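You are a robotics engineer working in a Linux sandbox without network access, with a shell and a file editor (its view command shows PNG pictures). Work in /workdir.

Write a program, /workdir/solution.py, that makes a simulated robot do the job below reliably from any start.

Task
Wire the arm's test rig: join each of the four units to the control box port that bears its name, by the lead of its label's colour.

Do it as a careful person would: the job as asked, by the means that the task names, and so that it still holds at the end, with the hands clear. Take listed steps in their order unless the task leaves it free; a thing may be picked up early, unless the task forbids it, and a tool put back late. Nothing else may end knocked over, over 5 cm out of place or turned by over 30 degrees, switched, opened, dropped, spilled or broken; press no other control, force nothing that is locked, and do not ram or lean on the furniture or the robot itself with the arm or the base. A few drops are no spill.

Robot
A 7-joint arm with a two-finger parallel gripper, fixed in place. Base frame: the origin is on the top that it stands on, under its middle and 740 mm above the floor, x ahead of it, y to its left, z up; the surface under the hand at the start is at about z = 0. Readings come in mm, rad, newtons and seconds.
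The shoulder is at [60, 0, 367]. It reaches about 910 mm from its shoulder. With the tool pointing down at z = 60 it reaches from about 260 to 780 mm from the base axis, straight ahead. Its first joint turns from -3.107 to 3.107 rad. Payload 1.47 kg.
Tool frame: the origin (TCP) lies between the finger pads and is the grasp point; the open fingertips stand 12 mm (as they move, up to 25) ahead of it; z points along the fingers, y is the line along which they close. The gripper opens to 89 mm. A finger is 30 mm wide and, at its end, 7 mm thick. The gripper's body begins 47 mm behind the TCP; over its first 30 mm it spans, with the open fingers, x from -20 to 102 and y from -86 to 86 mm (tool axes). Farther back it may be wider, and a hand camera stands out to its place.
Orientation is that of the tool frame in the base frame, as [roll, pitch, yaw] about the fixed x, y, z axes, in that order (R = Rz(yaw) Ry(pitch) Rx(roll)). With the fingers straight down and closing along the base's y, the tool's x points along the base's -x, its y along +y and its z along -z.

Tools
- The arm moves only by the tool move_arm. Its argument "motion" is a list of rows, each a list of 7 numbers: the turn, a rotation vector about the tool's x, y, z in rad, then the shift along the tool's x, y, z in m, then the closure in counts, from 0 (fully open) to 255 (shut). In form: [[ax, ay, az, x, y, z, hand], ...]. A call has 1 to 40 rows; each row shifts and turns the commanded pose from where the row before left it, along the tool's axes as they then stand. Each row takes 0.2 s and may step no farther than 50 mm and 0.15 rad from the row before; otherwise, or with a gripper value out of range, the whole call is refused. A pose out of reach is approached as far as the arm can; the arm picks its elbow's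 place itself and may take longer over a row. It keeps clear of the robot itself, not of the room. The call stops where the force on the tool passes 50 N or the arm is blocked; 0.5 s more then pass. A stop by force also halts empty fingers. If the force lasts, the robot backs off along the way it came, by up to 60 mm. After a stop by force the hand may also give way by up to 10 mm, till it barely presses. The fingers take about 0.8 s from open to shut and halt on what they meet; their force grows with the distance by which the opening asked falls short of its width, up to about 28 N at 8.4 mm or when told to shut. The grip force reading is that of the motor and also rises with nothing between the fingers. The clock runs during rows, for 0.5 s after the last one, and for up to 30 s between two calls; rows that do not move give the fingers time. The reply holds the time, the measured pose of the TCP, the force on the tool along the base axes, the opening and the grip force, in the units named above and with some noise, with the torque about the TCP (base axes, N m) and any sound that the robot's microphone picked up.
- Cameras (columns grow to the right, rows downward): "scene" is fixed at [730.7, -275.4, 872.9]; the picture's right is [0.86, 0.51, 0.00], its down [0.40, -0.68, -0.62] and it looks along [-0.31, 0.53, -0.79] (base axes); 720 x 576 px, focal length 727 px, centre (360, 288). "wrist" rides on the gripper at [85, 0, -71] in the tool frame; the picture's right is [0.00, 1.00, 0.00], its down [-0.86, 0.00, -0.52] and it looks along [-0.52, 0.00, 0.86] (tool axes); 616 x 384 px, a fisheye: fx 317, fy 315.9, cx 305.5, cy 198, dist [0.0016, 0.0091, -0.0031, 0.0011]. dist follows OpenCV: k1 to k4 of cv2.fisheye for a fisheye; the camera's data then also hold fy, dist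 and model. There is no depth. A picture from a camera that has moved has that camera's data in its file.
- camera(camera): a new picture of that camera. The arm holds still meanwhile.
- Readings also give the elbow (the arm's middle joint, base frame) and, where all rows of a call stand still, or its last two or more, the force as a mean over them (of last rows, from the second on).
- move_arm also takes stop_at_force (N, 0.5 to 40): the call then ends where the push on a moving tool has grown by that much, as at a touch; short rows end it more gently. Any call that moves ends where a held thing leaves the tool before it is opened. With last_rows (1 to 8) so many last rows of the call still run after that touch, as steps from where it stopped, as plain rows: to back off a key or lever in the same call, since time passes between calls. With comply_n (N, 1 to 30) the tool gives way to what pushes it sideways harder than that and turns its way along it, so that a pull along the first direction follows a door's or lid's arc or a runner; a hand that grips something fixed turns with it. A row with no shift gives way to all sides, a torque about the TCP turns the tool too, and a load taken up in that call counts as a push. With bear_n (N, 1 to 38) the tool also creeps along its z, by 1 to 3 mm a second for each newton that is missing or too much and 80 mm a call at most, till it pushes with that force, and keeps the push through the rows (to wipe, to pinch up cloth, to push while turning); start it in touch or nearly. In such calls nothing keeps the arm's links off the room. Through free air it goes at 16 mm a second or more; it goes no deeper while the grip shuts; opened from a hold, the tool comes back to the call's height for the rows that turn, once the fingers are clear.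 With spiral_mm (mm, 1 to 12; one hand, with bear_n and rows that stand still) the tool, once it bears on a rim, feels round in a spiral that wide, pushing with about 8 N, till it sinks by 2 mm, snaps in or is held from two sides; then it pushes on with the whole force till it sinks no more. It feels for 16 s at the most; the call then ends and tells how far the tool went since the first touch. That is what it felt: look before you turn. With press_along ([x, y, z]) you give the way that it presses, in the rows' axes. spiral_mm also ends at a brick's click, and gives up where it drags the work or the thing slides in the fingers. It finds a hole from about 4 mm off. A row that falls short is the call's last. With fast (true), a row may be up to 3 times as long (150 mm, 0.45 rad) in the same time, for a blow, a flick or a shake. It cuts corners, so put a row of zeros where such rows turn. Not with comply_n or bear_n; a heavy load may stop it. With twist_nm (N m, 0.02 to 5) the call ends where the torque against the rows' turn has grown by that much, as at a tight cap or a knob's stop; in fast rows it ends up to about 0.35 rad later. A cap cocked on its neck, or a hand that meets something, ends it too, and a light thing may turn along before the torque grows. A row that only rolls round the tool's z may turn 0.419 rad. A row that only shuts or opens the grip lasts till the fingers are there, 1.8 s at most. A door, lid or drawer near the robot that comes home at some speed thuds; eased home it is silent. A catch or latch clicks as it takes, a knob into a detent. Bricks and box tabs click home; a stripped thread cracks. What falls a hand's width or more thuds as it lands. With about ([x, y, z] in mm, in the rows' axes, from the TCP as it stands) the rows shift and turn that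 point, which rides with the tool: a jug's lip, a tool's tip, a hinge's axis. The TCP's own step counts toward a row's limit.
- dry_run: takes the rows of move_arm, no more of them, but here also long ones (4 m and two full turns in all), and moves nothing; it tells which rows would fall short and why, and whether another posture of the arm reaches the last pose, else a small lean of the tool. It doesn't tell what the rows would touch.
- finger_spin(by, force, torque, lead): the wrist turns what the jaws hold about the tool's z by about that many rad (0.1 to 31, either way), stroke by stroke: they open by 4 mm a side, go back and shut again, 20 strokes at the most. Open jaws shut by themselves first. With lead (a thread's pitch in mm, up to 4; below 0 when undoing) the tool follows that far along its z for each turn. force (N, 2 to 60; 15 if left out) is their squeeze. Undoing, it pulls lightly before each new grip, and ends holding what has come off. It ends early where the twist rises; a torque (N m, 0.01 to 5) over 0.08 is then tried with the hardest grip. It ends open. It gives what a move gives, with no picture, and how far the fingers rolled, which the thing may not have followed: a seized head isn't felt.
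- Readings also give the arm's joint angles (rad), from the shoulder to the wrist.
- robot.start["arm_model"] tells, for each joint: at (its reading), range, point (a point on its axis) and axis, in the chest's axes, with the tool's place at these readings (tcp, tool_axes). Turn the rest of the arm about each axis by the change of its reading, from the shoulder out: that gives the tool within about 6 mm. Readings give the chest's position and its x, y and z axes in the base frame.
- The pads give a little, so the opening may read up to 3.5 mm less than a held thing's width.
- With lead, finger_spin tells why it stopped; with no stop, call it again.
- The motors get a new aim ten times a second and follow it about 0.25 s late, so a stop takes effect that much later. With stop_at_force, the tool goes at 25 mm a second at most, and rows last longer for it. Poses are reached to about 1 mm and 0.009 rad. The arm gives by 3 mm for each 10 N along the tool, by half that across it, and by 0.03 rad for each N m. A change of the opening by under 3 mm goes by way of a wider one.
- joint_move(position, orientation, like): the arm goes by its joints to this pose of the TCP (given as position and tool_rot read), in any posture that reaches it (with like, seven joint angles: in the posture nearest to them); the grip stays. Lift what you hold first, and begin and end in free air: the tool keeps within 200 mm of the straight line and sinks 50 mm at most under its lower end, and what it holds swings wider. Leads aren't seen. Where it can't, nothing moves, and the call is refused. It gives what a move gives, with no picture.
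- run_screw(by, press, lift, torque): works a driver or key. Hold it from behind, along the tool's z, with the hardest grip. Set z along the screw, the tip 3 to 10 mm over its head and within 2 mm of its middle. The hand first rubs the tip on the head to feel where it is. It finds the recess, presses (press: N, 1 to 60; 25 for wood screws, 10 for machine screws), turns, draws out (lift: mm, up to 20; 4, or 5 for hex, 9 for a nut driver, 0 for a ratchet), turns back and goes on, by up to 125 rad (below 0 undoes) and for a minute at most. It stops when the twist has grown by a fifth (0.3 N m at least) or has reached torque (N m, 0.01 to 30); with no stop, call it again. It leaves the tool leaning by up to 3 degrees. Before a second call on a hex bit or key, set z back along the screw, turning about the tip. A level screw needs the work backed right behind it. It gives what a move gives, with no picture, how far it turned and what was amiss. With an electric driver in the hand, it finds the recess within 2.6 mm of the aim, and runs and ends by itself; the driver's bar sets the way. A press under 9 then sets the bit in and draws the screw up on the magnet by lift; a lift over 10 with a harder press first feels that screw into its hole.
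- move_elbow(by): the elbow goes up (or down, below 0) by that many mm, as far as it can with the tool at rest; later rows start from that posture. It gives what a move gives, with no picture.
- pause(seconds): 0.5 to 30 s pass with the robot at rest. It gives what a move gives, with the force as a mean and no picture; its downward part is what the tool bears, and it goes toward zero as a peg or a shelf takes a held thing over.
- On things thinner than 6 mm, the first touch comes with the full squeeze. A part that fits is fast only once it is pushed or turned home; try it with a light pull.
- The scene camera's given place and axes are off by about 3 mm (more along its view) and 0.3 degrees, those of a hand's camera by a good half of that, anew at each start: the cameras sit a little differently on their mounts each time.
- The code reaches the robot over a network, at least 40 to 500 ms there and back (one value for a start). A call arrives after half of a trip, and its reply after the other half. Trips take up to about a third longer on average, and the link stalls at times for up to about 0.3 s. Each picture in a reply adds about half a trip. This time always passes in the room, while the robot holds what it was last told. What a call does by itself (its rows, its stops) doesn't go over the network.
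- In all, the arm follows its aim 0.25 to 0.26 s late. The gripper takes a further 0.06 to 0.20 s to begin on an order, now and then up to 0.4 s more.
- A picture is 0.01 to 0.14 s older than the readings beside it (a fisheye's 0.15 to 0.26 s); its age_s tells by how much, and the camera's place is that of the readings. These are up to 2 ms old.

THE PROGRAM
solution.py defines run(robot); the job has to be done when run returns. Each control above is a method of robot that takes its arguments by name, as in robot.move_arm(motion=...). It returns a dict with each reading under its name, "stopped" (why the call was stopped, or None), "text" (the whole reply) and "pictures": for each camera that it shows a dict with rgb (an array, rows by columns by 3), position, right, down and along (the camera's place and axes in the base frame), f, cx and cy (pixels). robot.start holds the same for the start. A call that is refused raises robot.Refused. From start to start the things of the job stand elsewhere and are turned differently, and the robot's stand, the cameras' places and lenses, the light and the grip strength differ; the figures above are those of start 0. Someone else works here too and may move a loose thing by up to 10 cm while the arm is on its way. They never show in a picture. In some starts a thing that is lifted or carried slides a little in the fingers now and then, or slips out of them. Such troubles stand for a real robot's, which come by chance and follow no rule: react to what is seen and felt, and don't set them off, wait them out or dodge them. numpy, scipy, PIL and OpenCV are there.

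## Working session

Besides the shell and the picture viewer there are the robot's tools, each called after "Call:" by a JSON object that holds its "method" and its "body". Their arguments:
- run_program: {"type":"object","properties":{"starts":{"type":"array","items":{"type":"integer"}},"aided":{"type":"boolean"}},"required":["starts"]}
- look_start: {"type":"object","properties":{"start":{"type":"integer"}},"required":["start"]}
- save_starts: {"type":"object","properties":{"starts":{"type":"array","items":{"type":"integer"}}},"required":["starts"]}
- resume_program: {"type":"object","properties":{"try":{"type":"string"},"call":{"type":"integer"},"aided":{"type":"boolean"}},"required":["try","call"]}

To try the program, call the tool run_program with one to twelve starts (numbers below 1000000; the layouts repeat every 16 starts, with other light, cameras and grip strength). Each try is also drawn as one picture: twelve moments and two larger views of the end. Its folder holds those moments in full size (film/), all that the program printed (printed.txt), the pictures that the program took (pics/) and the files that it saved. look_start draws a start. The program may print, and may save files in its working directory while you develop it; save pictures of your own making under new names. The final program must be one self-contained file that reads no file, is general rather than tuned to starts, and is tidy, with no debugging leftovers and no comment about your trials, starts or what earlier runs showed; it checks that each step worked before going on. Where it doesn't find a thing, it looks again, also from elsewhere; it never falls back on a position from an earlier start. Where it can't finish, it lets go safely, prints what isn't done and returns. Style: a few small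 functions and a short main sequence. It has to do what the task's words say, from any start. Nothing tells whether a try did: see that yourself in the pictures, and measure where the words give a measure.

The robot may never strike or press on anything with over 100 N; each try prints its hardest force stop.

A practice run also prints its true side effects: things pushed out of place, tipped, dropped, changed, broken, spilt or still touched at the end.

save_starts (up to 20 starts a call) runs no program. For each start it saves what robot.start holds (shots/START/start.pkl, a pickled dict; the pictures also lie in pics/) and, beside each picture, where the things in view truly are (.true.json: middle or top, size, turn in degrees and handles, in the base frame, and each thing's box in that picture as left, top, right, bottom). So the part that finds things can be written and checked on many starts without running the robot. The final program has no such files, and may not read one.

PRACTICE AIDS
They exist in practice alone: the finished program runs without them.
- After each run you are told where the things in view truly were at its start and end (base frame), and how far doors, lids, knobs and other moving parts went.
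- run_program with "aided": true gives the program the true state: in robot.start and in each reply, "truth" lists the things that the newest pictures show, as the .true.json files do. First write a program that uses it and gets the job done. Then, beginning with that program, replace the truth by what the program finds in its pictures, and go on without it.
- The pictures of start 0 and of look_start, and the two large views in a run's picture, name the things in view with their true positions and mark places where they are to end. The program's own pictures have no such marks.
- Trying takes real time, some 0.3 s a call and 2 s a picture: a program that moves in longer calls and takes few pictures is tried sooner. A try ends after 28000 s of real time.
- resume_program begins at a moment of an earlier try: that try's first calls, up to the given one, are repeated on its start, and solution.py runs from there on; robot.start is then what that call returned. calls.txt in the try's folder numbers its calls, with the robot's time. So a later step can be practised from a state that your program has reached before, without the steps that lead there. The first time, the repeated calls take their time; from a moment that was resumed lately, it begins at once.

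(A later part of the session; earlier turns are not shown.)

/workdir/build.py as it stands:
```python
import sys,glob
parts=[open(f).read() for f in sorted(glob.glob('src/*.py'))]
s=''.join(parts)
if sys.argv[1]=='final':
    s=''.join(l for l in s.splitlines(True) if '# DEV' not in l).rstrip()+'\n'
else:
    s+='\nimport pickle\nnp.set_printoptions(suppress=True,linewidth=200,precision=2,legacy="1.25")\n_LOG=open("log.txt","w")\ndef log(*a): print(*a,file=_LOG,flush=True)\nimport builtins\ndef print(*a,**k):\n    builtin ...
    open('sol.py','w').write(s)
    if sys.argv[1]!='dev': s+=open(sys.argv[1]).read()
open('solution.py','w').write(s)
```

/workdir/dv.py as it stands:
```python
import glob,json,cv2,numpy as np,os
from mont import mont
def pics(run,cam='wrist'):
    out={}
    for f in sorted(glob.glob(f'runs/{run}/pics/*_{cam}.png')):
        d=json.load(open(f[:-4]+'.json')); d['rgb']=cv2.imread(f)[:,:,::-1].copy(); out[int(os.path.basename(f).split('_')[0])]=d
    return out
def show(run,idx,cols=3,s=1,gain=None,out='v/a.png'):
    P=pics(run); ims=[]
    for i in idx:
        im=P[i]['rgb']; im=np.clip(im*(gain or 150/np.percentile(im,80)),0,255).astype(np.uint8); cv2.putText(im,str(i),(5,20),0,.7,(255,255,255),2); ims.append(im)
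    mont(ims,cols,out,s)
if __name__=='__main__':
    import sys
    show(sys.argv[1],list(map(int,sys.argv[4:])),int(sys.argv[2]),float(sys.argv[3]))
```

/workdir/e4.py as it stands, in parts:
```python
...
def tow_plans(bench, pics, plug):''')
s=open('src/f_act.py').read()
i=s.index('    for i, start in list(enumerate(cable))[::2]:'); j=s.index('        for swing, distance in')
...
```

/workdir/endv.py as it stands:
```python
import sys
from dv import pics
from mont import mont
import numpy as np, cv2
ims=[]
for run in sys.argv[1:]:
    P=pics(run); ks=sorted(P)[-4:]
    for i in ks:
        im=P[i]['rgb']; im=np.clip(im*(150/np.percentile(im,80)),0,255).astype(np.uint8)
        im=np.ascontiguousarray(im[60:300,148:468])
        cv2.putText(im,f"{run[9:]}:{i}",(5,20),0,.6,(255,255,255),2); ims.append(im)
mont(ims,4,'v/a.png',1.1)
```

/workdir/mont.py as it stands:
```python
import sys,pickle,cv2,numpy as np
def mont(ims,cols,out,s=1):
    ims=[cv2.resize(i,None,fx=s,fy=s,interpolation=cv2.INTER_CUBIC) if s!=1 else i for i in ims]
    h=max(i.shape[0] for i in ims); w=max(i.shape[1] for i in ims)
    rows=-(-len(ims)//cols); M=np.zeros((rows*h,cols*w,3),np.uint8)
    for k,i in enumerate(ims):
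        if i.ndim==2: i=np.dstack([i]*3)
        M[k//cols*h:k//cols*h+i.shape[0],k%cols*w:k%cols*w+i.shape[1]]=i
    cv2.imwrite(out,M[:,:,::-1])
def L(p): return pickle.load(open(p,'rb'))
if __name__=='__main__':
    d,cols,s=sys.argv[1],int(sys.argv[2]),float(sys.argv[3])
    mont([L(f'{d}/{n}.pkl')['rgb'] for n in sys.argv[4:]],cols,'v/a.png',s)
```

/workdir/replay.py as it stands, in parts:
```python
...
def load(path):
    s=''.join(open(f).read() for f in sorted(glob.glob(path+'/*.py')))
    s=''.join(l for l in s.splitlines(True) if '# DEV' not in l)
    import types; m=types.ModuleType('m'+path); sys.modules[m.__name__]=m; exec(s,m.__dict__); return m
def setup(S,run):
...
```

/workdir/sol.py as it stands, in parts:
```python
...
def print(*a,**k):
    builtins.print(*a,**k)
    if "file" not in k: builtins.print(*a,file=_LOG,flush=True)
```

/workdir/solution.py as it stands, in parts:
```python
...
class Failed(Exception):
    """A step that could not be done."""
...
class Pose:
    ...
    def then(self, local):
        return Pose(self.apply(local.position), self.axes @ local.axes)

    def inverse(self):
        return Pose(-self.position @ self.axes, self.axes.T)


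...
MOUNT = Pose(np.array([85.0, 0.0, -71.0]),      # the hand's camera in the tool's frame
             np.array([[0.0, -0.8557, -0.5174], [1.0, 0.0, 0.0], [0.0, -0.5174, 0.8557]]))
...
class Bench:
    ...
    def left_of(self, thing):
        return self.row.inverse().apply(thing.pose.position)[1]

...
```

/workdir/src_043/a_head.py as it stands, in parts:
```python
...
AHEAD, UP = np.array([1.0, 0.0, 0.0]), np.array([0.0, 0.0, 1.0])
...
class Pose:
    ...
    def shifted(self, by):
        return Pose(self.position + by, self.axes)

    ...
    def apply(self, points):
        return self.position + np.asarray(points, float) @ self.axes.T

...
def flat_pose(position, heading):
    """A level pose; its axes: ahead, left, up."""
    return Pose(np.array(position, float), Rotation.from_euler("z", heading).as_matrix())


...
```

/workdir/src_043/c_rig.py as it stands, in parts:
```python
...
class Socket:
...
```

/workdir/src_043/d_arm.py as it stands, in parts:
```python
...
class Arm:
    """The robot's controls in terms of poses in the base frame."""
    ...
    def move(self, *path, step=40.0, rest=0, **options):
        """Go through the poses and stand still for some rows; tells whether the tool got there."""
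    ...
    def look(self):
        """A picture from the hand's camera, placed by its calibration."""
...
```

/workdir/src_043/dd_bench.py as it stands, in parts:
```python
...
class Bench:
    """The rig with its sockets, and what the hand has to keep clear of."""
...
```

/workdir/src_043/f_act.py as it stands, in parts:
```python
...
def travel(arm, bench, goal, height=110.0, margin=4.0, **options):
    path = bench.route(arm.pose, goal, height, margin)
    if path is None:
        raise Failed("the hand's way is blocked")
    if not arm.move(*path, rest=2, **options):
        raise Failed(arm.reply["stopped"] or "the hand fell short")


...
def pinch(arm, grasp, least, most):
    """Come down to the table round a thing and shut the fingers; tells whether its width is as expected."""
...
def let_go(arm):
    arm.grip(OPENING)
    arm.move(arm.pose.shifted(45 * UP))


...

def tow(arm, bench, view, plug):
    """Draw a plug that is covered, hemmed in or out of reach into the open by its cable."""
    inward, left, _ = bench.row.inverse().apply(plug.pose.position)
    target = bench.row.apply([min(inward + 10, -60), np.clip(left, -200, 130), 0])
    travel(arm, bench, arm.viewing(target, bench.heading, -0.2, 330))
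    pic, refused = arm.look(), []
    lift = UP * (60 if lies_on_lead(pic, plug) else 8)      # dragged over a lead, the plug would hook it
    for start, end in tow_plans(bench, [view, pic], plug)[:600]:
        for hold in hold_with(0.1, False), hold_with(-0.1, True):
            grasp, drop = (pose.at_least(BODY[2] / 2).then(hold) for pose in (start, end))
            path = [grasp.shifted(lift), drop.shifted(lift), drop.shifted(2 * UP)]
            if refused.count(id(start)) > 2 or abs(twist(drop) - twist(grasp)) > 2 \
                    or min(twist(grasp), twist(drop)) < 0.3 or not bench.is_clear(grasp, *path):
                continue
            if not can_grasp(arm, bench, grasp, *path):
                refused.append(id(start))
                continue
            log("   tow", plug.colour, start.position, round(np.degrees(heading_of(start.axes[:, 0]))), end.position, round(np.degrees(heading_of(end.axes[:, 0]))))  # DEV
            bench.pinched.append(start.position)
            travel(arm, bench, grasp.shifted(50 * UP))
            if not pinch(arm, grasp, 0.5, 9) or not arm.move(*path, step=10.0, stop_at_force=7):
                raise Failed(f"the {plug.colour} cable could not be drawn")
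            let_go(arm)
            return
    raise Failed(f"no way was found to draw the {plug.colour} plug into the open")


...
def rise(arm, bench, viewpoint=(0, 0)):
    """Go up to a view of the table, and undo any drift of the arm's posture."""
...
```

View /workdir/v/a.png

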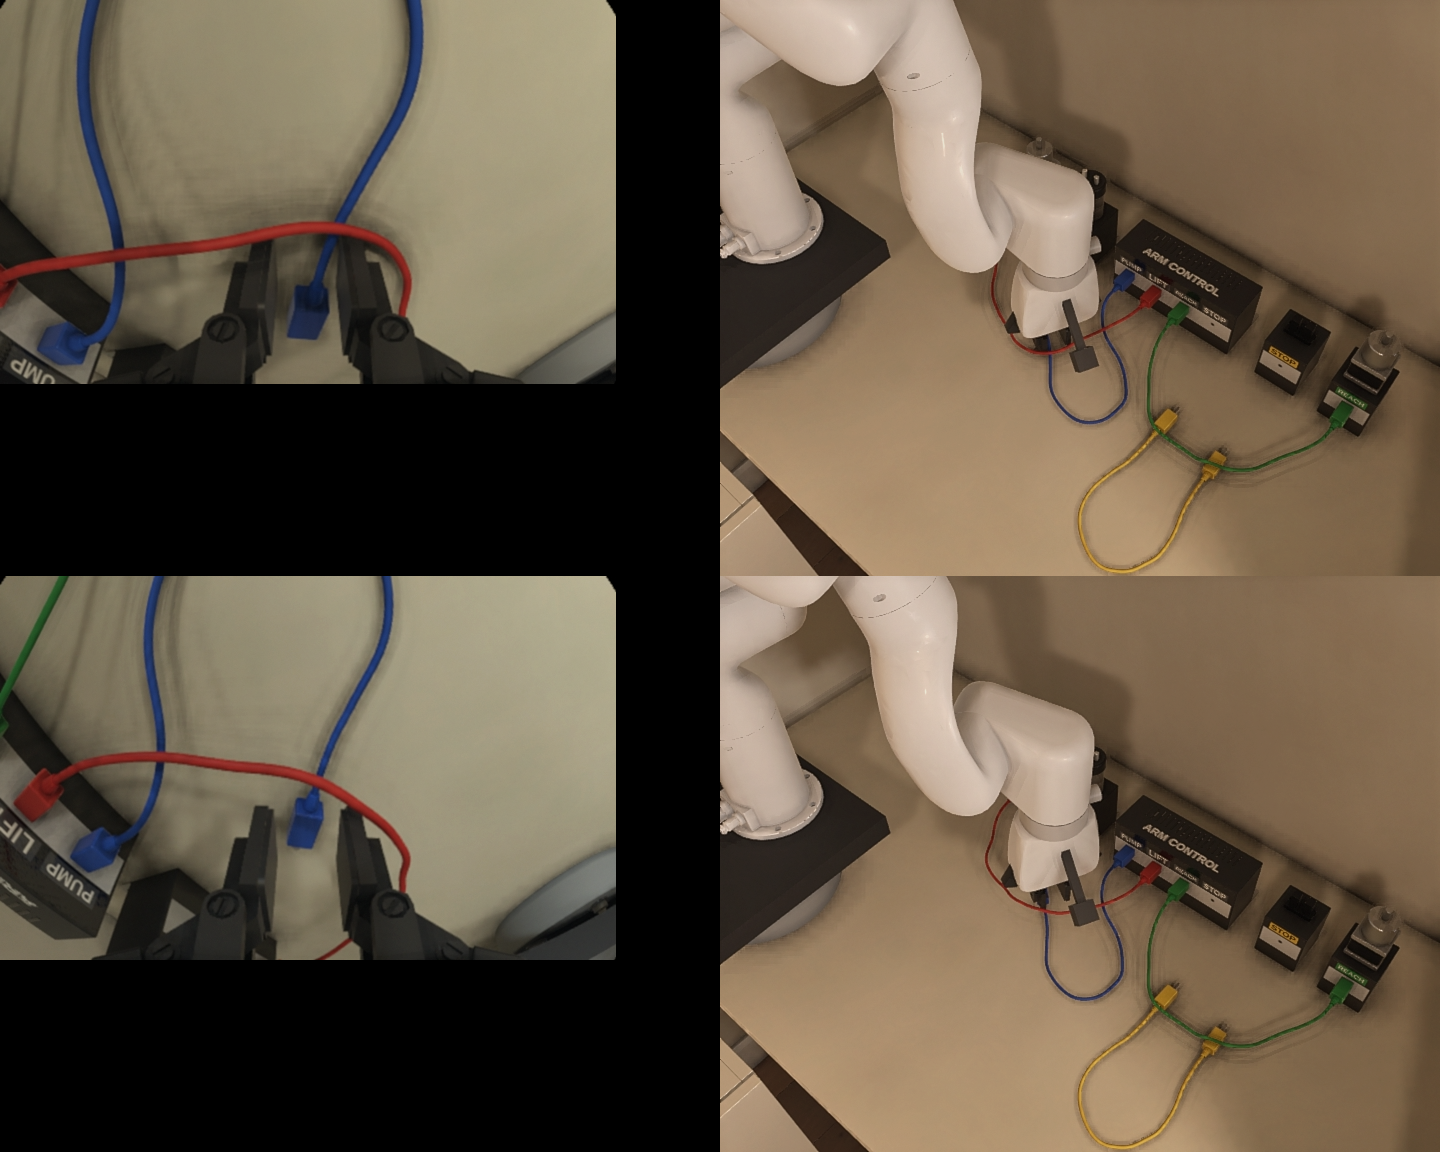

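```bash
cd /workdir && cat > x9.py <<'EOF'

def run(robot):
    arm = Arm(robot); arm.closure = 183
    row = flat_pose([339.5, -450, 0], 0)
    bench = Bench(row, [Socket(Pose(row.apply([0, y, 45]), row.axes), False) for y in (-255, -165, -66, -22, 22, 66, 165, 255)])
    grasp = Pose(np.array([257.3, -240.3, 26.5]), Rotation.from_euler("xyz", [3.141, 0.107, -2.922]).as_matrix())
    arm.move(grasp.shifted(53 * UP))
    arm.look()
    rise(arm, bench)
    arm.look()
EOF
python3 build.py x9.py
```

```text
(no output)
```

Call:
{"method": "resume_program", "body": {"try": "043_start910009", "call": 232}}

```text
start 910009: the program ran to its end; ended at 365 s after 7 calls; force stops 0; side effects: none; picture: runs/049_start910009/film.png
truly, at the start (base frame, mm): red lead middle [168.0, -388.0, 3.0]; red plug middle [282.0, -348.0, 8.0], turned -93.0 degrees; red plug middle [278.0, -438.0, 8.0], turned -93.0 degrees; blue lead middle [170.0, -194.0, 3.0]; blue plug middle [287.0, -219.0, 8.0], turned -124.0 degrees; blue plug middle [236.0, -293.0, 8.0], turned -124.0 degrees; yellow lead middle [78.0, -576.0, 3.0]; yellow plug middle [192.0, -619.0, 8.0], turned -89.0 degrees; yellow plug middle [190.0, -529.0, 8.0], turned -89.0 degrees; green lead middle [143.0, -541.0, 4.0]; green plug middle [260.0, -569.0, 8.0], turned -82.0 degrees; green plug middle [247.0, -480.0, 8.0], turned -82.0 degrees
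truly, at the end (base frame, mm): red lead middle [225.0, -312.0, 23.0]; red plug middle [322.0, -195.0, 45.0], turned -89.0 degrees; red plug middle [322.0, -428.0, 45.0], turned -90.0 degrees; blue lead middle [194.0, -420.0, 13.0]; blue plug middle [223.0, -321.0, 8.0], turned -41.0 degrees; blue plug middle [321.0, -384.0, 45.0], turned -90.0 degrees; yellow lead middle [84.0, -577.0, 3.0]; yellow plug middle [192.0, -619.0, 8.0], turned -89.0 degrees; yellow plug middle [202.0, -542.0, 8.0], turned -92.0 degrees; green lead middle [224.0, -585.0, 27.0]; green plug middle [322.0, -705.0, 45.0], turned -90.0 degrees; green plug middle [322.0, -472.0, 45.0], turned -90.0 degrees
```

```bash
cd /workdir && python3 build.py final && cmp solution.py final_043.py && python3 - <<'EOF'
import glob,cv2,numpy as np
from mont import mont
ims=[]
for f in sorted(glob.glob(f'runs/049_start910009/pics/*_wrist.png'))[-2:]:
    im=cv2.imread(f)[:,:,::-1]; ims.append(np.clip(im*(150/np.percentile(im,80)),0,255).astype(np.uint8))
mont(ims,2,'v/a.png',1)
EOF
```

```text
(no output)
```

View /workdir/v/a.png

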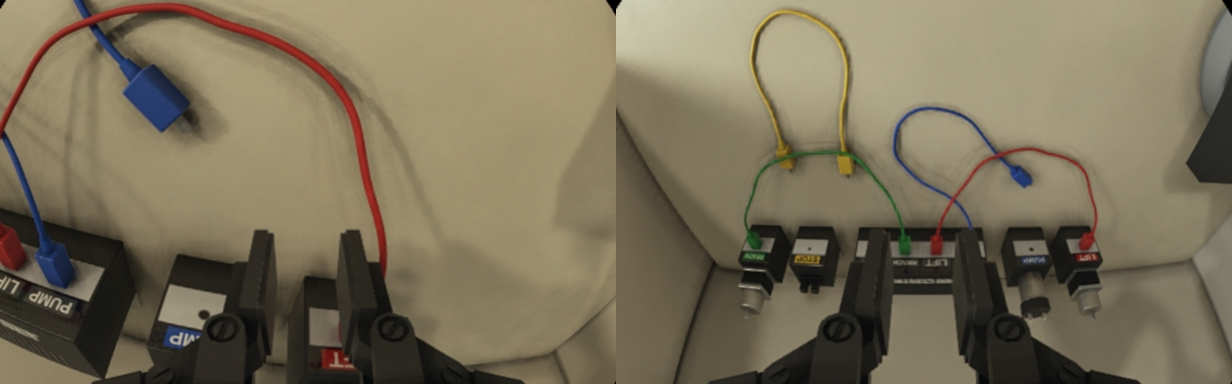

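```bash
cd /workdir && python3 - <<'EOF'
p='src/f_act.py'; s=open(p).read()
old='''            travel(arm, bench, grasp.shifted(50 * UP))
            if not pinch(arm, grasp, 0.5, 9) or not arm.move(*path, step=10.0, stop_at_force=7):
                raise Failed(f"the {plug.colour} cable could not be drawn")
            let_go(arm)
            return
'''
new='''            if not draw_cable(arm, bench, grasp, path):
                raise Failed(f"the {plug.colour} cable could not be drawn")
            return
'''
assert old in s; s=s.replace(old,new)
old='def tow(arm, bench, view, plug):\n'
new='''def draw_cable(arm, bench, grasp, path):
    """Pinch a cable, draw it along a path and let it go; tells whether it came all the way."""
    travel(arm, bench, grasp.shifted(50 * UP))
    if not pinch(arm, grasp, 0.5, 9):
        return False
    drawn = arm.move(*path, step=10.0, stop_at_force=7)
    let_go(arm)
    arm.move(path[0].shifted(45 * UP))      # going back the same way sheds a lead that leans on a finger
    return drawn


'''+old
assert s.count(old)==1; s=s.replace(old,new)
open(p,'w').write(s)
EOF
python3 build.py final && diff final_043.py solution.py
cat > visits.py <<'EOF'
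import sys, glob, json, os, numpy as np
from replay import load, setup
from multiprocessing import Pool
S=load('src')
def one(run):
    P,ks,pic,bench=setup(S,run)
    seq=[]; last=None
    for k in ks:
        d=P[k]; tool=S.Pose(np.array(d['position']),np.column_stack([d['right'],d['down'],d['along']])).then(S.MOUNT.inverse())
        x,y,z=bench.row.inverse().apply(tool.position)
        here=None
        if 55<z<80 and -66<x<-32:
            i=int(np.argmin([abs(bench.left_of(s)-y) for s in bench.sockets]))
            if abs(bench.left_of(bench.sockets[i])-y)<6 and abs(tool.axes[:,1]@bench.inward)<0.05: here=i
        if here is not None:
            if here==last: seq[-1][2]+=1
            else: seq.append([here,k,1])
        last=here
    return f"{run} {len(seq)} "+' '.join(f"{bench.sockets[i].colour[0]}{i}@{k}"+(f"x{n}" if n>1 else '') for i,k,n in seq)
if __name__=='__main__':
    with Pool(4) as p:
        for l in p.map(one,sys.argv[1:]): print(l)
EOF
python3 visits.py $(ls runs | grep -E '^04[34]_')
```

```text
873a874,884
> def draw_cable(arm, bench, grasp, path):
>     """Pinch a cable, draw it along a path and let it go; tells whether it came all the way."""
>     travel(arm, bench, grasp.shifted(50 * UP))
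>     if not pinch(arm, grasp, 0.5, 9):
>         return False
>     drawn = arm.move(*path, step=10.0, stop_at_force=7)
>     let_go(arm)
>     arm.move(path[0].shifted(45 * UP))      # going back the same way sheds a lead that leans on a finger
>     return drawn
> 
> 
892,893c903
<             travel(arm, bench, grasp.shifted(50 * UP))
<             if not pinch(arm, grasp, 0.5, 9) or not arm.move(*path, step=10.0, stop_at_force=7):
---
>             if not draw_cable(arm, bench, grasp, path):
895d904
<             let_go(arm)
043_start910008 8 r4@55 r7@99 g3@136 g0@172 b5@248 b6@285 y2@346 y1@403
043_start910009 9 r4@82 r7@122 g3@160 g0@195 b5@231 b6@297 y1@359 y2@417 r4@501
043_start910010 8 r7@60 r4@131 g3@171 g0@210 b5@264 b6@327 y2@371 y1@410
043_start910011 8 r4@54 r7@96 g3@134 g0@170 b5@244 b6@279 y2@376 y1@413
043_start910012 8 r4@55 r7@95 g3@134 g0@169 b5@267 b6@299 y2@355 y1@386
043_start910013 8 r4@58 r7@96 g0@139 g3@202 b5@253 b6@293 y2@356 y1@391
043_start910014 8 r4@52 r7@94 g3@133 g0@172 b5@206 b6@280 y2@320 y1@352
043_start910015 8 r4@55 r7@93 g3@128 g0@170 b5@208 b6@259 y2@294 y1@332
044_start910000 8 r4@54 r7@93 g3@136 g0@175 b5@210 b6@264 y2@331 y1@369
044_start910001 8 r4@57 r7@96 g3@134 g0@175 b5@247 b6@280 y2@312 y1@350
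044_start910002 8 r4@62 r7@109 g3@150 g0@188 b5@265 b6@320 y2@382 y1@443
044_start910003 8 r4@53 r7@96 g3@130 g0@166 b5@203 b6@277 y2@335 y1@372
044_start910004 8 r4@53 r7@92 g0@132 g3@191 b5@238 b6@275 y2@333 y1@367
044_start910005 8 r4@56 r7@93 g3@133 g0@167 b5@245 b6@278 y2@315 y1@348x2
044_start910006 8 r4@62 r7@100 g3@142 g0@177 b5@215 b6@283 y2@314 y1@349
044_start910007 8 r4@54 r7@92 g3@129x4 g0@189 b6@280 b5@343 y2@405 y1@440
```

Call:
{"method": "run_program", "body": {"starts": [920008,920009,920010,920011,920012,920013,920014,920015]}}

```text
start 920008: the program ran to its end; ended at 697 s after 379 calls; force stops 0; side effects: none; picture: runs/050_start920008/film.png
truly, at the start (base frame, mm): red lead middle [337.0, 129.0, 3.0]; red plug middle [294.0, 243.0, 8.0], turned -1.0 degrees; red plug middle [384.0, 241.0, 8.0], turned -1.0 degrees; blue lead middle [222.0, 77.0, 3.0]; blue plug middle [167.0, 182.0, 8.0], turned 5.0 degrees; blue plug middle [257.0, 191.0, 8.0], turned 5.0 degrees; yellow lead middle [730.0, 143.0, 3.0]; yellow plug middle [712.0, 263.0, 8.0], turned 30.0 degrees; yellow plug middle [635.0, 218.0, 8.0], turned 30.0 degrees; green lead middle [553.0, 158.0, 3.0]; green plug middle [548.0, 279.0, 8.0], turned 24.0 degrees; green plug middle [466.0, 242.0, 8.0], turned 24.0 degrees
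truly, at the end (base frame, mm): red lead middle [312.0, 225.0, 22.0]; red plug middle [195.0, 322.0, 45.0], turned 0.0 degrees; red plug middle [428.0, 322.0, 45.0], turned 0.0 degrees; blue lead middle [335.0, 213.0, 24.0]; blue plug middle [285.0, 320.0, 46.0], turned 0.0 degrees; blue plug middle [384.0, 320.0, 45.0], turned 0.0 degrees; yellow lead middle [556.0, 215.0, 23.0]; yellow plug middle [615.0, 323.0, 45.0], turned 0.0 degrees; yellow plug middle [516.0, 323.0, 45.0], turned 0.0 degrees; green lead middle [589.0, 224.0, 26.0]; green plug middle [705.0, 322.0, 45.0], turned 0.0 degrees; green plug middle [472.0, 322.0, 45.0], turned 1.0 degrees
truly, parts that move: left wardrobe door turns from 0 (shut) to 100 (open) degrees: 0 at the start, 0 to 0 on the way, 0 at the end
All four leads are plugged in.

start 920009: the program ran to its end; ended at 620 s after 371 calls; force stops 0; side effects: none; picture: runs/050_start920009/film.png
truly, at the start (base frame, mm): red lead middle [168.0, -388.0, 3.0]; red plug middle [282.0, -348.0, 8.0], turned -93.0 degrees; red plug middle [278.0, -438.0, 8.0], turned -93.0 degrees; blue lead middle [170.0, -194.0, 3.0]; blue plug middle [287.0, -219.0, 8.0], turned -124.0 degrees; blue plug middle [236.0, -293.0, 8.0], turned -124.0 degrees; yellow lead middle [78.0, -576.0, 3.0]; yellow plug middle [192.0, -619.0, 8.0], turned -89.0 degrees; yellow plug middle [190.0, -529.0, 8.0], turned -89.0 degrees; green lead middle [143.0, -541.0, 4.0]; green plug middle [260.0, -569.0, 8.0], turned -82.0 degrees; green plug middle [247.0, -480.0, 8.0], turned -82.0 degrees
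truly, at the end (base frame, mm): red lead middle [223.0, -312.0, 27.0]; red plug middle [322.0, -195.0, 45.0], turned -89.0 degrees; red plug middle [322.0, -428.0, 45.0], turned -90.0 degrees; blue lead middle [213.0, -338.0, 22.0]; blue plug middle [320.0, -285.0, 45.0], turned -91.0 degrees; yellow lead middle [214.0, -564.0, 23.0]; yellow plug middle [323.0, -615.0, 45.0], turned -90.0 degrees; yellow plug middle [323.0, -516.0, 45.0], turned -90.0 degrees; green lead middle [226.0, -587.0, 21.0]; green plug middle [322.0, -705.0, 45.0], turned -90.0 degrees; green plug middle [322.0, -472.0, 45.0], turned -90.0 degrees
All four leads are plugged in.

start 920010: the program ran to its end; ended at 590 s after 365 calls; force stops 0; side effects: none; picture: runs/050_start920010/film.png
truly, at the start (base frame, mm): red lead middle [475.0, 84.0, 5.0]; red plug middle [433.0, 197.0, 8.0], turned -3.0 degrees; red plug middle [523.0, 195.0, 8.0], turned -1.0 degrees; blue lead middle [235.0, 153.0, 3.0]; blue plug middle [206.0, 269.0, 8.0], turned -8.0 degrees; blue plug middle [295.0, 256.0, 8.0], turned -8.0 degrees; yellow lead middle [607.0, 124.0, 4.0]; yellow plug middle [709.0, 191.0, 8.0], turned -35.0 degrees; yellow plug middle [635.0, 242.0, 8.0], turned -35.0 degrees; green lead middle [552.0, 163.0, 4.0]; green plug middle [581.0, 280.0, 8.0], turned 7.0 degrees; green plug middle [492.0, 268.0, 8.0], turned 7.0 degrees
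truly, at the end (base frame, mm): red lead middle [311.0, 224.0, 27.0]; red plug middle [195.0, 322.0, 45.0], turned 0.0 degrees; red plug middle [428.0, 322.0, 45.0], turned -1.0 degrees; blue lead middle [342.0, 214.0, 21.0]; blue plug middle [285.0, 321.0, 45.0], turned 0.0 degrees; blue plug middle [384.0, 321.0, 45.0], turned 0.0 degrees; yellow lead middle [562.0, 214.0, 22.0]; yellow plug middle [615.0, 323.0, 45.0], turned 0.0 degrees; yellow plug middle [516.0, 323.0, 45.0], turned 0.0 degrees; green lead middle [588.0, 226.0, 22.0]; green plug middle [705.0, 323.0, 45.0], turned 0.0 degrees; green plug middle [472.0, 322.0, 45.0], turned 0.0 degrees
All four leads are plugged in.

start 920011: the program ran to its end; ended at 714 s after 387 calls; force stops 0; side effects: none; picture: runs/050_start920011/film.png
truly, at the start (base frame, mm): red lead middle [426.0, -6.0, 3.0]; red plug middle [355.0, 92.0, 8.0], turned 14.0 degrees; red plug middle [442.0, 114.0, 8.0], turned 14.0 degrees; blue lead middle [239.0, -45.0, 3.0]; blue plug middle [178.0, 58.0, 8.0], turned 9.0 degrees; blue plug middle [267.0, 72.0, 8.0], turned 9.0 degrees; yellow lead middle [642.0, 34.0, 3.0]; yellow plug middle [716.0, 131.0, 8.0], turned -15.0 degrees; yellow plug middle [629.0, 154.0, 8.0], turned -16.0 degrees; green lead middle [584.0, 68.0, 4.0]; green plug middle [574.0, 188.0, 8.0], turned 25.0 degrees; green plug middle [495.0, 150.0, 8.0], turned 26.0 degrees
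truly, at the end (base frame, mm): red lead middle [311.0, 125.0, 21.0]; red plug middle [195.0, 222.0, 45.0], turned 0.0 degrees; red plug middle [428.0, 222.0, 45.0], turned 0.0 degrees; blue lead middle [335.0, 113.0, 23.0]; blue plug middle [285.0, 221.0, 45.0], turned 0.0 degrees; blue plug middle [384.0, 221.0, 45.0], turned 0.0 degrees; yellow lead middle [567.0, 114.0, 22.0]; yellow plug middle [615.0, 223.0, 45.0], turned 0.0 degrees; yellow plug middle [516.0, 223.0, 45.0], turned 0.0 degrees; green lead middle [586.0, 126.0, 19.0]; green plug middle [705.0, 222.0, 44.0], turned -1.0 degrees; green plug middle [472.0, 222.0, 45.0], turned 0.0 degrees
truly, parts that move: left wardrobe door turns from 0 (shut) to 100 (open) degrees: 0 at the start, 0 to 0 on the way, 0 at the end
All four leads are plugged in.

start 920012: the program ran to its end; ended at 676 s after 414 calls; force stops 0; side effects: none; picture: runs/050_start920012/film.png
truly, at the start (base frame, mm): red lead middle [353.0, 154.0, 3.0]; red plug middle [298.0, 262.0, 8.0], turned 5.0 degrees; red plug middle [387.0, 270.0, 8.0], turned 5.0 degrees; blue lead middle [301.0, 35.0, 3.0]; blue plug middle [258.0, 146.0, 8.0], turned -1.0 degrees; blue plug middle [348.0, 144.0, 8.0], turned -1.0 degrees; yellow lead middle [687.0, 110.0, 3.0]; yellow plug middle [709.0, 229.0, 8.0], turned 12.0 degrees; yellow plug middle [621.0, 211.0, 8.0], turned 12.0 degrees; green lead middle [505.0, 105.0, 3.0]; green plug middle [534.0, 223.0, 8.0], turned 8.0 degrees; green plug middle [445.0, 210.0, 8.0], turned 8.0 degrees
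truly, at the end (base frame, mm): red lead middle [311.0, 226.0, 22.0]; red plug middle [195.0, 322.0, 45.0], turned 0.0 degrees; red plug middle [428.0, 322.0, 45.0], turned 0.0 degrees; blue lead middle [336.0, 213.0, 23.0]; blue plug middle [285.0, 321.0, 45.0], turned 0.0 degrees; blue plug middle [384.0, 321.0, 45.0], turned 0.0 degrees; yellow lead middle [552.0, 216.0, 23.0]; yellow plug middle [615.0, 323.0, 45.0], turned 0.0 degrees; yellow plug middle [516.0, 323.0, 45.0], turned 0.0 degrees; green lead middle [595.0, 224.0, 26.0]; green plug middle [705.0, 322.0, 45.0], turned -1.0 degrees; green plug middle [472.0, 322.0, 45.0], turned 0.0 degrees
truly, parts that move: left wardrobe door turns from 0 (shut) to 100 (open) degrees: 0 at the start, 0 to 0 on the way, 0 at the end
Setback: the yellow cable could not be drawn.
All four leads are plugged in.

start 920013: the program ran to its end; ended at 671 s after 368 calls; force stops 0; side effects: none; picture: runs/050_start920013/film.png
truly, at the start (base frame, mm): red lead middle [343.0, 103.0, 3.0]; red plug middle [323.0, 223.0, 8.0], turned -13.0 degrees; red plug middle [411.0, 203.0, 8.0], turned -13.0 degrees; blue lead middle [251.0, 146.0, 3.0]; blue plug middle [191.0, 223.0, 8.0], turned 35.0 degrees; blue plug middle [265.0, 274.0, 8.0], turned 35.0 degrees; yellow lead middle [737.0, 150.0, 3.0]; yellow plug middle [784.0, 262.0, 8.0], turned -1.0 degrees; yellow plug middle [694.0, 264.0, 8.0], turned -1.0 degrees; green lead middle [482.0, 171.0, 3.0]; green plug middle [509.0, 289.0, 8.0], turned 9.0 degrees; green plug middle [420.0, 275.0, 8.0], turned 9.0 degrees
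truly, at the end (base frame, mm): red lead middle [311.0, 224.0, 24.0]; red plug middle [195.0, 322.0, 45.0], turned 0.0 degrees; red plug middle [428.0, 322.0, 45.0], turned 0.0 degrees; blue lead middle [304.0, 221.0, 23.0]; blue plug middle [285.0, 321.0, 45.0], turned 0.0 degrees; blue plug middle [384.0, 321.0, 45.0], turned 0.0 degrees; yellow lead middle [564.0, 213.0, 23.0]; yellow plug middle [615.0, 323.0, 45.0], turned -1.0 degrees; yellow plug middle [516.0, 323.0, 45.0], turned 0.0 degrees; green lead middle [588.0, 226.0, 22.0]; green plug middle [705.0, 322.0, 45.0], turned 0.0 degrees; green plug middle [472.0, 322.0, 45.0], turned 0.0 degrees
truly, parts that move: left wardrobe door turns from 0 (shut) to 100 (open) degrees: 0 at the start, 0 to 0 on the way, 0 at the end
All four leads are plugged in.

start 920014: the program ran to its end; ended at 530 s after 336 calls; force stops 0; side effects: none; picture: runs/050_start920014/film.png
truly, at the start (base frame, mm): red lead middle [382.0, -70.0, 3.0]; red plug middle [404.0, 49.0, 8.0], turned -32.0 degrees; red plug middle [480.0, 1.0, 8.0], turned -32.0 degrees; blue lead middle [255.0, -68.0, 4.0]; blue plug middle [323.0, 31.0, 8.0], turned -56.0 degrees; blue plug middle [372.0, -44.0, 8.0], turned -57.0 degrees; yellow lead middle [486.0, -373.0, 3.0]; yellow plug middle [597.0, -324.0, 8.0], turned -44.0 degrees; yellow plug middle [533.0, -261.0, 8.0], turned -44.0 degrees; green lead middle [455.0, -184.0, 3.0]; green plug middle [575.0, -199.0, 8.0], turned -75.0 degrees; green plug middle [552.0, -112.0, 8.0], turned -75.0 degrees
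truly, at the end (base frame, mm): red lead middle [380.0, 10.0, 22.0]; red plug middle [366.0, 161.0, 45.0], turned -45.0 degrees; red plug middle [531.0, -4.0, 45.0], turned -45.0 degrees; blue lead middle [388.0, -15.0, 23.0]; blue plug middle [428.0, 96.0, 45.0], turned -45.0 degrees; blue plug middle [498.0, 26.0, 45.0], turned -45.0 degrees; yellow lead middle [550.0, -178.0, 23.0]; yellow plug middle [663.0, -136.0, 45.0], turned -45.0 degrees; yellow plug middle [593.0, -66.0, 45.0], turned -45.0 degrees; green lead middle [576.0, -185.0, 21.0]; green plug middle [727.0, -200.0, 45.0], turned -45.0 degrees; green plug middle [562.0, -35.0, 45.0], turned -45.0 degrees
All four leads are plugged in.

start 920015: the program ran to its end; ended at 479 s after 307 calls; force stops 0; side effects: none; picture: runs/050_start920015/film.png
truly, at the start (base frame, mm): red lead middle [435.0, 140.0, 3.0]; red plug middle [336.0, 208.0, 8.0], turned 34.0 degrees; red plug middle [411.0, 259.0, 8.0], turned 34.0 degrees; blue lead middle [283.0, 116.0, 3.0]; blue plug middle [191.0, 193.0, 8.0], turned 28.0 degrees; blue plug middle [271.0, 235.0, 8.0], turned 28.0 degrees; yellow lead middle [702.0, 136.0, 3.0]; yellow plug middle [740.0, 251.0, 8.0], turned 3.0 degrees; yellow plug middle [651.0, 246.0, 8.0], turned 3.0 degrees; green lead middle [528.0, 163.0, 5.0]; green plug middle [598.0, 261.0, 8.0], turned -15.0 degrees; green plug middle [510.0, 284.0, 8.0], turned -14.0 degrees
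truly, at the end (base frame, mm): red lead middle [311.0, 225.0, 24.0]; red plug middle [195.0, 322.0, 45.0], turned 0.0 degrees; red plug middle [428.0, 322.0, 45.0], turned 0.0 degrees; blue lead middle [337.0, 213.0, 22.0]; blue plug middle [285.0, 321.0, 45.0], turned 1.0 degrees; blue plug middle [384.0, 321.0, 45.0], turned 0.0 degrees; yellow lead middle [564.0, 214.0, 22.0]; yellow plug middle [615.0, 323.0, 45.0], turned 0.0 degrees; yellow plug middle [516.0, 323.0, 45.0], turned 0.0 degrees; green lead middle [587.0, 225.0, 24.0]; green plug middle [705.0, 322.0, 45.0], turned 0.0 degrees; green plug middle [472.0, 322.0, 45.0], turned 0.0 degrees
All four leads are plugged in.
```

Call:
{"method": "run_program", "body": {"starts": [920000,920001,920002,920003,920004,920005,920006,920007]}}

```text
start 920000: the program ran to its end; ended at 554 s after 356 calls; force stops 0; side effects: none; picture: runs/051_start920000/film.png
truly, at the start (base frame, mm): red lead middle [361.0, 157.0, 4.0]; red plug middle [303.0, 277.0, 8.0], turned -15.0 degrees; red plug middle [390.0, 253.0, 8.0], turned -15.0 degrees; blue lead middle [315.0, 56.0, 4.0]; blue plug middle [264.0, 164.0, 8.0], turned 2.0 degrees; blue plug middle [354.0, 169.0, 8.0], turned 4.0 degrees; yellow lead middle [697.0, 84.0, 3.0]; yellow plug middle [740.0, 198.0, 8.0], turned 1.0 degrees; yellow plug middle [650.0, 196.0, 8.0], turned 1.0 degrees; green lead middle [496.0, 114.0, 3.0]; green plug middle [565.0, 213.0, 8.0], turned -13.0 degrees; green plug middle [478.0, 233.0, 8.0], turned -13.0 degrees
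truly, at the end (base frame, mm): red lead middle [329.0, 229.0, 22.0]; red plug middle [195.0, 322.0, 45.0], turned 0.0 degrees; red plug middle [428.0, 322.0, 45.0], turned 0.0 degrees; blue lead middle [332.0, 214.0, 23.0]; blue plug middle [285.0, 321.0, 45.0], turned 0.0 degrees; yellow lead middle [565.0, 213.0, 23.0]; yellow plug middle [615.0, 323.0, 45.0], turned 0.0 degrees; green lead middle [588.0, 226.0, 22.0]; green plug middle [705.0, 322.0, 45.0], turned 0.0 degrees; green plug middle [472.0, 322.0, 45.0], turned 0.0 degrees
truly, parts that move: left wardrobe door turns from 0 (shut) to 100 (open) degrees: 0 at the start, 0 to 0 on the way, 0 at the end
All four leads are plugged in.

start 920001: the program ran to its end; ended at 488 s after 290 calls; force stops 0; side effects: none; picture: runs/051_start920001/film.png
truly, at the start (base frame, mm): red lead middle [397.0, 133.0, 3.0]; red plug middle [334.0, 236.0, 8.0], turned 10.0 degrees; red plug middle [422.0, 251.0, 8.0], turned 10.0 degrees; blue lead middle [298.0, 48.0, 3.0]; blue plug middle [204.0, 123.0, 8.0], turned 29.0 degrees; blue plug middle [283.0, 167.0, 8.0], turned 29.0 degrees; yellow lead middle [673.0, 124.0, 3.0]; yellow plug middle [741.0, 225.0, 8.0], turned -12.0 degrees; yellow plug middle [653.0, 243.0, 8.0], turned -12.0 degrees; green lead middle [543.0, 131.0, 3.0]; green plug middle [588.0, 243.0, 8.0], turned 0.0 degrees; green plug middle [498.0, 243.0, 8.0], turned 0.0 degrees
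truly, at the end (base frame, mm): red lead middle [312.0, 226.0, 22.0]; red plug middle [195.0, 322.0, 45.0], turned 0.0 degrees; red plug middle [428.0, 322.0, 45.0], turned 0.0 degrees; blue lead middle [336.0, 213.0, 23.0]; blue plug middle [285.0, 321.0, 45.0], turned 0.0 degrees; blue plug middle [384.0, 321.0, 45.0], turned 0.0 degrees; yellow lead middle [564.0, 214.0, 22.0]; yellow plug middle [615.0, 323.0, 45.0], turned 0.0 degrees; green lead middle [588.0, 225.0, 24.0]; green plug middle [705.0, 322.0, 45.0], turned 0.0 degrees; green plug middle [472.0, 322.0, 45.0], turned 0.0 degrees
All four leads are plugged in.

start 920002: the program ran to its end; ended at 892 s after 420 calls; force stops 0; side effects: none; picture: runs/051_start920002/film.png
truly, at the start (base frame, mm): red lead middle [437.0, 153.0, 3.0]; red plug middle [354.0, 242.0, 8.0], turned 21.0 degrees; red plug middle [438.0, 274.0, 8.0], turned 21.0 degrees; blue lead middle [228.0, 94.0, 3.0]; blue plug middle [153.0, 187.0, 8.0], turned 17.0 degrees; blue plug middle [239.0, 213.0, 8.0], turned 17.0 degrees; yellow lead middle [758.0, 150.0, 3.0]; yellow plug middle [735.0, 269.0, 8.0], turned 33.0 degrees; yellow plug middle [659.0, 221.0, 8.0], turned 33.0 degrees; green lead middle [574.0, 116.0, 3.0]; green plug middle [601.0, 234.0, 8.0], turned 9.0 degrees; green plug middle [512.0, 220.0, 8.0], turned 9.0 degrees
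truly, at the end (base frame, mm): red lead middle [311.0, 225.0, 21.0]; red plug middle [195.0, 322.0, 45.0], turned 0.0 degrees; red plug middle [428.0, 322.0, 44.0], turned 0.0 degrees; blue lead middle [336.0, 213.0, 22.0]; blue plug middle [285.0, 320.0, 44.0], turned 0.0 degrees; blue plug middle [384.0, 321.0, 45.0], turned 0.0 degrees; yellow lead middle [554.0, 215.0, 23.0]; yellow plug middle [615.0, 323.0, 45.0], turned 0.0 degrees; yellow plug middle [516.0, 323.0, 45.0], turned 0.0 degrees; green lead middle [586.0, 226.0, 21.0]; green plug middle [705.0, 322.0, 45.0], turned -1.0 degrees; green plug middle [472.0, 322.0, 45.0], turned 0.0 degrees
truly, parts that move: left wardrobe door turns from 0 (shut) to 100 (open) degrees: 0 at the start, 0 to 0 on the way, 0 at the end
All four leads are plugged in.

start 920003: the program ran to its end; ended at 608 s after 366 calls; force stops 0; side effects: none; picture: runs/051_start920003/film.png
truly, at the start (base frame, mm): red lead middle [338.0, 149.0, 4.0]; red plug middle [356.0, 269.0, 8.0], turned -32.0 degrees; red plug middle [434.0, 222.0, 8.0], turned -31.0 degrees; blue lead middle [287.0, 157.0, 4.0]; blue plug middle [210.0, 250.0, 8.0], turned 17.0 degrees; blue plug middle [298.0, 276.0, 8.0], turned 18.0 degrees; yellow lead middle [632.0, 95.0, 3.0]; yellow plug middle [729.0, 167.0, 8.0], turned -32.0 degrees; yellow plug middle [653.0, 215.0, 8.0], turned -32.0 degrees; green lead middle [514.0, 122.0, 3.0]; green plug middle [581.0, 225.0, 8.0], turned -12.0 degrees; green plug middle [492.0, 240.0, 8.0], turned -10.0 degrees
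truly, at the end (base frame, mm): red lead middle [311.0, 225.0, 21.0]; red plug middle [195.0, 322.0, 45.0], turned 0.0 degrees; red plug middle [428.0, 322.0, 45.0], turned 0.0 degrees; blue lead middle [332.0, 214.0, 23.0]; blue plug middle [285.0, 321.0, 45.0], turned 0.0 degrees; yellow lead middle [565.0, 213.0, 23.0]; yellow plug middle [615.0, 323.0, 45.0], turned 0.0 degrees; yellow plug middle [516.0, 323.0, 45.0], turned 0.0 degrees; green lead middle [588.0, 226.0, 22.0]; green plug middle [705.0, 322.0, 45.0], turned 0.0 degrees; green plug middle [472.0, 322.0, 45.0], turned 0.0 degrees
truly, parts that move: left wardrobe door turns from 0 (shut) to 100 (open) degrees: 0 at the start, 0 to 0 on the way, 0 at the end
All four leads are plugged in.

start 920004: the program ran to its end; ended at 589 s after 361 calls; force stops 0; side effects: none; picture: runs/051_start920004/film.png
truly, at the start (base frame, mm): red lead middle [383.0, 100.0, 4.0]; red plug middle [327.0, 210.0, 8.0], turned 7.0 degrees; red plug middle [417.0, 215.0, 8.0], turned 5.0 degrees; blue lead middle [257.0, 111.0, 3.0]; blue plug middle [181.0, 203.0, 8.0], turned 17.0 degrees; blue plug middle [267.0, 230.0, 8.0], turned 17.0 degrees; yellow lead middle [734.0, 165.0, 3.0]; yellow plug middle [787.0, 274.0, 8.0], turned -4.0 degrees; yellow plug middle [697.0, 280.0, 8.0], turned -4.0 degrees; green lead middle [401.0, 152.0, 3.0]; green plug middle [461.0, 257.0, 8.0], turned -7.0 degrees; green plug middle [372.0, 268.0, 8.0], turned -8.0 degrees
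truly, at the end (base frame, mm): red lead middle [312.0, 225.0, 24.0]; red plug middle [195.0, 322.0, 45.0], turned 0.0 degrees; red plug middle [428.0, 322.0, 45.0], turned 0.0 degrees; blue lead middle [336.0, 213.0, 22.0]; blue plug middle [285.0, 321.0, 45.0], turned 0.0 degrees; blue plug middle [384.0, 321.0, 45.0], turned 0.0 degrees; yellow lead middle [564.0, 213.0, 23.0]; yellow plug middle [615.0, 323.0, 45.0], turned 0.0 degrees; yellow plug middle [516.0, 323.0, 45.0], turned 0.0 degrees; green lead middle [589.0, 226.0, 21.0]; green plug middle [705.0, 322.0, 45.0], turned 0.0 degrees; green plug middle [472.0, 322.0, 45.0], turned 0.0 degrees
truly, parts that move: left wardrobe door turns from 0 (shut) to 100 (open) degrees: 0 at the start, 0 to 0 on the way, 0 at the end
All four leads are plugged in.

start 920005: the program ran to its end; ended at 570 s after 369 calls; force stops 0; side effects: none; picture: runs/051_start920005/film.png
truly, at the start (base frame, mm): red lead middle [342.0, 169.0, 3.0]; red plug middle [297.0, 281.0, 8.0], turned 0.0 degrees; red plug middle [387.0, 281.0, 8.0], turned 0.0 degrees; blue lead middle [245.0, 96.0, 3.0]; blue plug middle [172.0, 190.0, 8.0], turned 18.0 degrees; blue plug middle [257.0, 215.0, 8.0], turned 10.0 degrees; yellow lead middle [638.0, 95.0, 3.0]; yellow plug middle [711.0, 190.0, 8.0], turned -16.0 degrees; yellow plug middle [625.0, 216.0, 8.0], turned -16.0 degrees; green lead middle [517.0, 99.0, 3.0]; green plug middle [556.0, 215.0, 8.0], turned 3.0 degrees; green plug middle [467.0, 209.0, 8.0], turned 4.0 degrees
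truly, at the end (base frame, mm): red lead middle [311.0, 226.0, 22.0]; red plug middle [195.0, 322.0, 45.0], turned 0.0 degrees; red plug middle [428.0, 322.0, 45.0], turned 0.0 degrees; blue lead middle [336.0, 213.0, 23.0]; blue plug middle [285.0, 321.0, 45.0], turned 0.0 degrees; blue plug middle [384.0, 321.0, 45.0], turned 0.0 degrees; yellow lead middle [562.0, 214.0, 22.0]; yellow plug middle [615.0, 323.0, 45.0], turned 0.0 degrees; yellow plug middle [516.0, 323.0, 45.0], turned 0.0 degrees; green lead middle [588.0, 225.0, 24.0]; green plug middle [705.0, 322.0, 45.0], turned -1.0 degrees; green plug middle [472.0, 322.0, 45.0], turned 0.0 degrees
All four leads are plugged in.

start 920006: the program ran to its end; ended at 552 s after 328 calls; force stops 0; side effects: none; picture: runs/051_start920006/film.png
truly, at the start (base frame, mm): red lead middle [54.0, -422.0, 4.0]; red plug middle [127.0, -325.0, 8.0], turned -59.0 degrees; red plug middle [173.0, -403.0, 8.0], turned -59.0 degrees; blue lead middle [75.0, -221.0, 3.0]; blue plug middle [189.0, -185.0, 8.0], turned -95.0 degrees; blue plug middle [182.0, -275.0, 8.0], turned -95.0 degrees; yellow lead middle [-40.0, -688.0, 3.0]; yellow plug middle [76.0, -722.0, 8.0], turned -84.0 degrees; yellow plug middle [68.0, -632.0, 8.0], turned -84.0 degrees; green lead middle [73.0, -534.0, 5.0]; green plug middle [197.0, -553.0, 8.0], turned -56.0 degrees; green plug middle [147.0, -479.0, 8.0], turned -56.0 degrees
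truly, at the end (base frame, mm): red lead middle [131.0, -329.0, 26.0]; red plug middle [222.0, -195.0, 45.0], turned -89.0 degrees; red plug middle [222.0, -428.0, 45.0], turned -90.0 degrees; blue lead middle [114.0, -343.0, 22.0]; blue plug middle [221.0, -285.0, 45.0], turned -90.0 degrees; yellow lead middle [113.0, -565.0, 25.0]; yellow plug middle [223.0, -615.0, 45.0], turned -90.0 degrees; yellow plug middle [223.0, -516.0, 45.0], turned -90.0 degrees; green lead middle [156.0, -550.0, 37.0]; green plug middle [222.0, -705.0, 45.0], turned -91.0 degrees; green plug middle [222.0, -472.0, 45.0], turned -89.0 degrees
All four leads are plugged in.

start 920007: the program ran to its end; ended at 765 s after 452 calls; force stops 0; side effects: none; picture: runs/051_start920007/film.png
truly, at the start (base frame, mm): red lead middle [313.0, 150.0, 4.0]; red plug middle [338.0, 273.0, 8.0], turned -35.0 degrees; red plug middle [412.0, 213.0, 8.0], turned -30.0 degrees; blue lead middle [284.0, 128.0, 3.0]; blue plug middle [187.0, 197.0, 8.0], turned 35.0 degrees; blue plug middle [262.0, 247.0, 8.0], turned 28.0 degrees; yellow lead middle [595.0, 78.0, 3.0]; yellow plug middle [692.0, 150.0, 8.0], turned -32.0 degrees; yellow plug middle [616.0, 197.0, 8.0], turned -32.0 degrees; green lead middle [559.0, 179.0, 8.0]; green plug middle [599.0, 293.0, 8.0], turned 3.0 degrees; green plug middle [510.0, 287.0, 8.0], turned 3.0 degrees
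truly, at the end (base frame, mm): red lead middle [313.0, 225.0, 21.0]; red plug middle [195.0, 322.0, 45.0], turned 1.0 degrees; red plug middle [428.0, 322.0, 45.0], turned -1.0 degrees; blue lead middle [331.0, 213.0, 22.0]; blue plug middle [285.0, 321.0, 45.0], turned 0.0 degrees; blue plug middle [384.0, 321.0, 45.0], turned 0.0 degrees; yellow lead middle [564.0, 213.0, 23.0]; yellow plug middle [615.0, 323.0, 45.0], turned 0.0 degrees; yellow plug middle [516.0, 323.0, 45.0], turned 0.0 degrees; green lead middle [588.0, 225.0, 23.0]; green plug middle [705.0, 322.0, 44.0], turned 0.0 degrees; green plug middle [472.0, 322.0, 45.0], turned 0.0 degrees
Setback: no loose plug was found.
All four leads are plugged in.
```

```bash
cd /workdir && cp solution.py final_051.py && cp -r src src_051 && python3 visits.py $(ls runs | grep -E '^05[01]_') && python3 endv.py 050_start920009 051_start920000 051_start920001 051_start920003 051_start920006
```

```text
050_start920008 8 r4@54 r7@99 g3@136 g0@176 b5@255 b6@287 y2@352 y1@404
050_start920009 8 r4@54 r7@92x2 g3@143 g0@177 b5@211 b6@274 y1@334 y2@395
050_start920010 8 r7@55 r4@128 g3@165 g0@202 b5@251 b6@318 y2@351 y1@386
050_start920011 8 r4@55 r7@92 g3@133 g0@169 b5@244 b6@276 y2@374 y1@413
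050_start920012 8 r4@52 r7@94 g3@129 g0@166 b5@240 b6@274 y2@359 y1@439
050_start920013 8 r4@56 r7@98 g0@139 g3@208 b5@261 b6@297 y2@358 y1@392
050_start920014 8 r4@53 r7@91 g3@130 g0@170 b5@209 b6@285 y2@319 y1@353
050_start920015 8 r4@56 r7@93 g3@130 g0@169 b5@206 b6@253 y2@286 y1@321
051_start920000 8 r4@55 r7@92 g3@130 g0@173 b6@247 b5@282 y2@345 y1@378
051_start920001 8 r4@57 r7@95 g3@130 g0@164 b5@198 b6@246 y2@277 y1@308
051_start920002 8 r4@81 r7@124 g3@161 g0@195 b5@271 b6@325 y2@388 y1@450
051_start920003 8 r4@59 r7@99 g3@138 g0@176 b5@213 b6@293 y2@352 y1@389
051_start920004 8 r4@57 r7@101 g0@144 g3@209 b5@257 b6@288 y2@345 y1@381
051_start920005 9 b5@59 r4@75 r7@118 g3@160 g0@202 b5@280 b6@319 y2@355 y1@387
051_start920006 8 r4@55 r7@93 g3@136 g0@173 b5@208 b6@281 y2@314 y1@349
051_start920007 8 r4@61x2 r7@113 g3@151 g0@187 b5@307 y2@374 y1@411 b6@477
```

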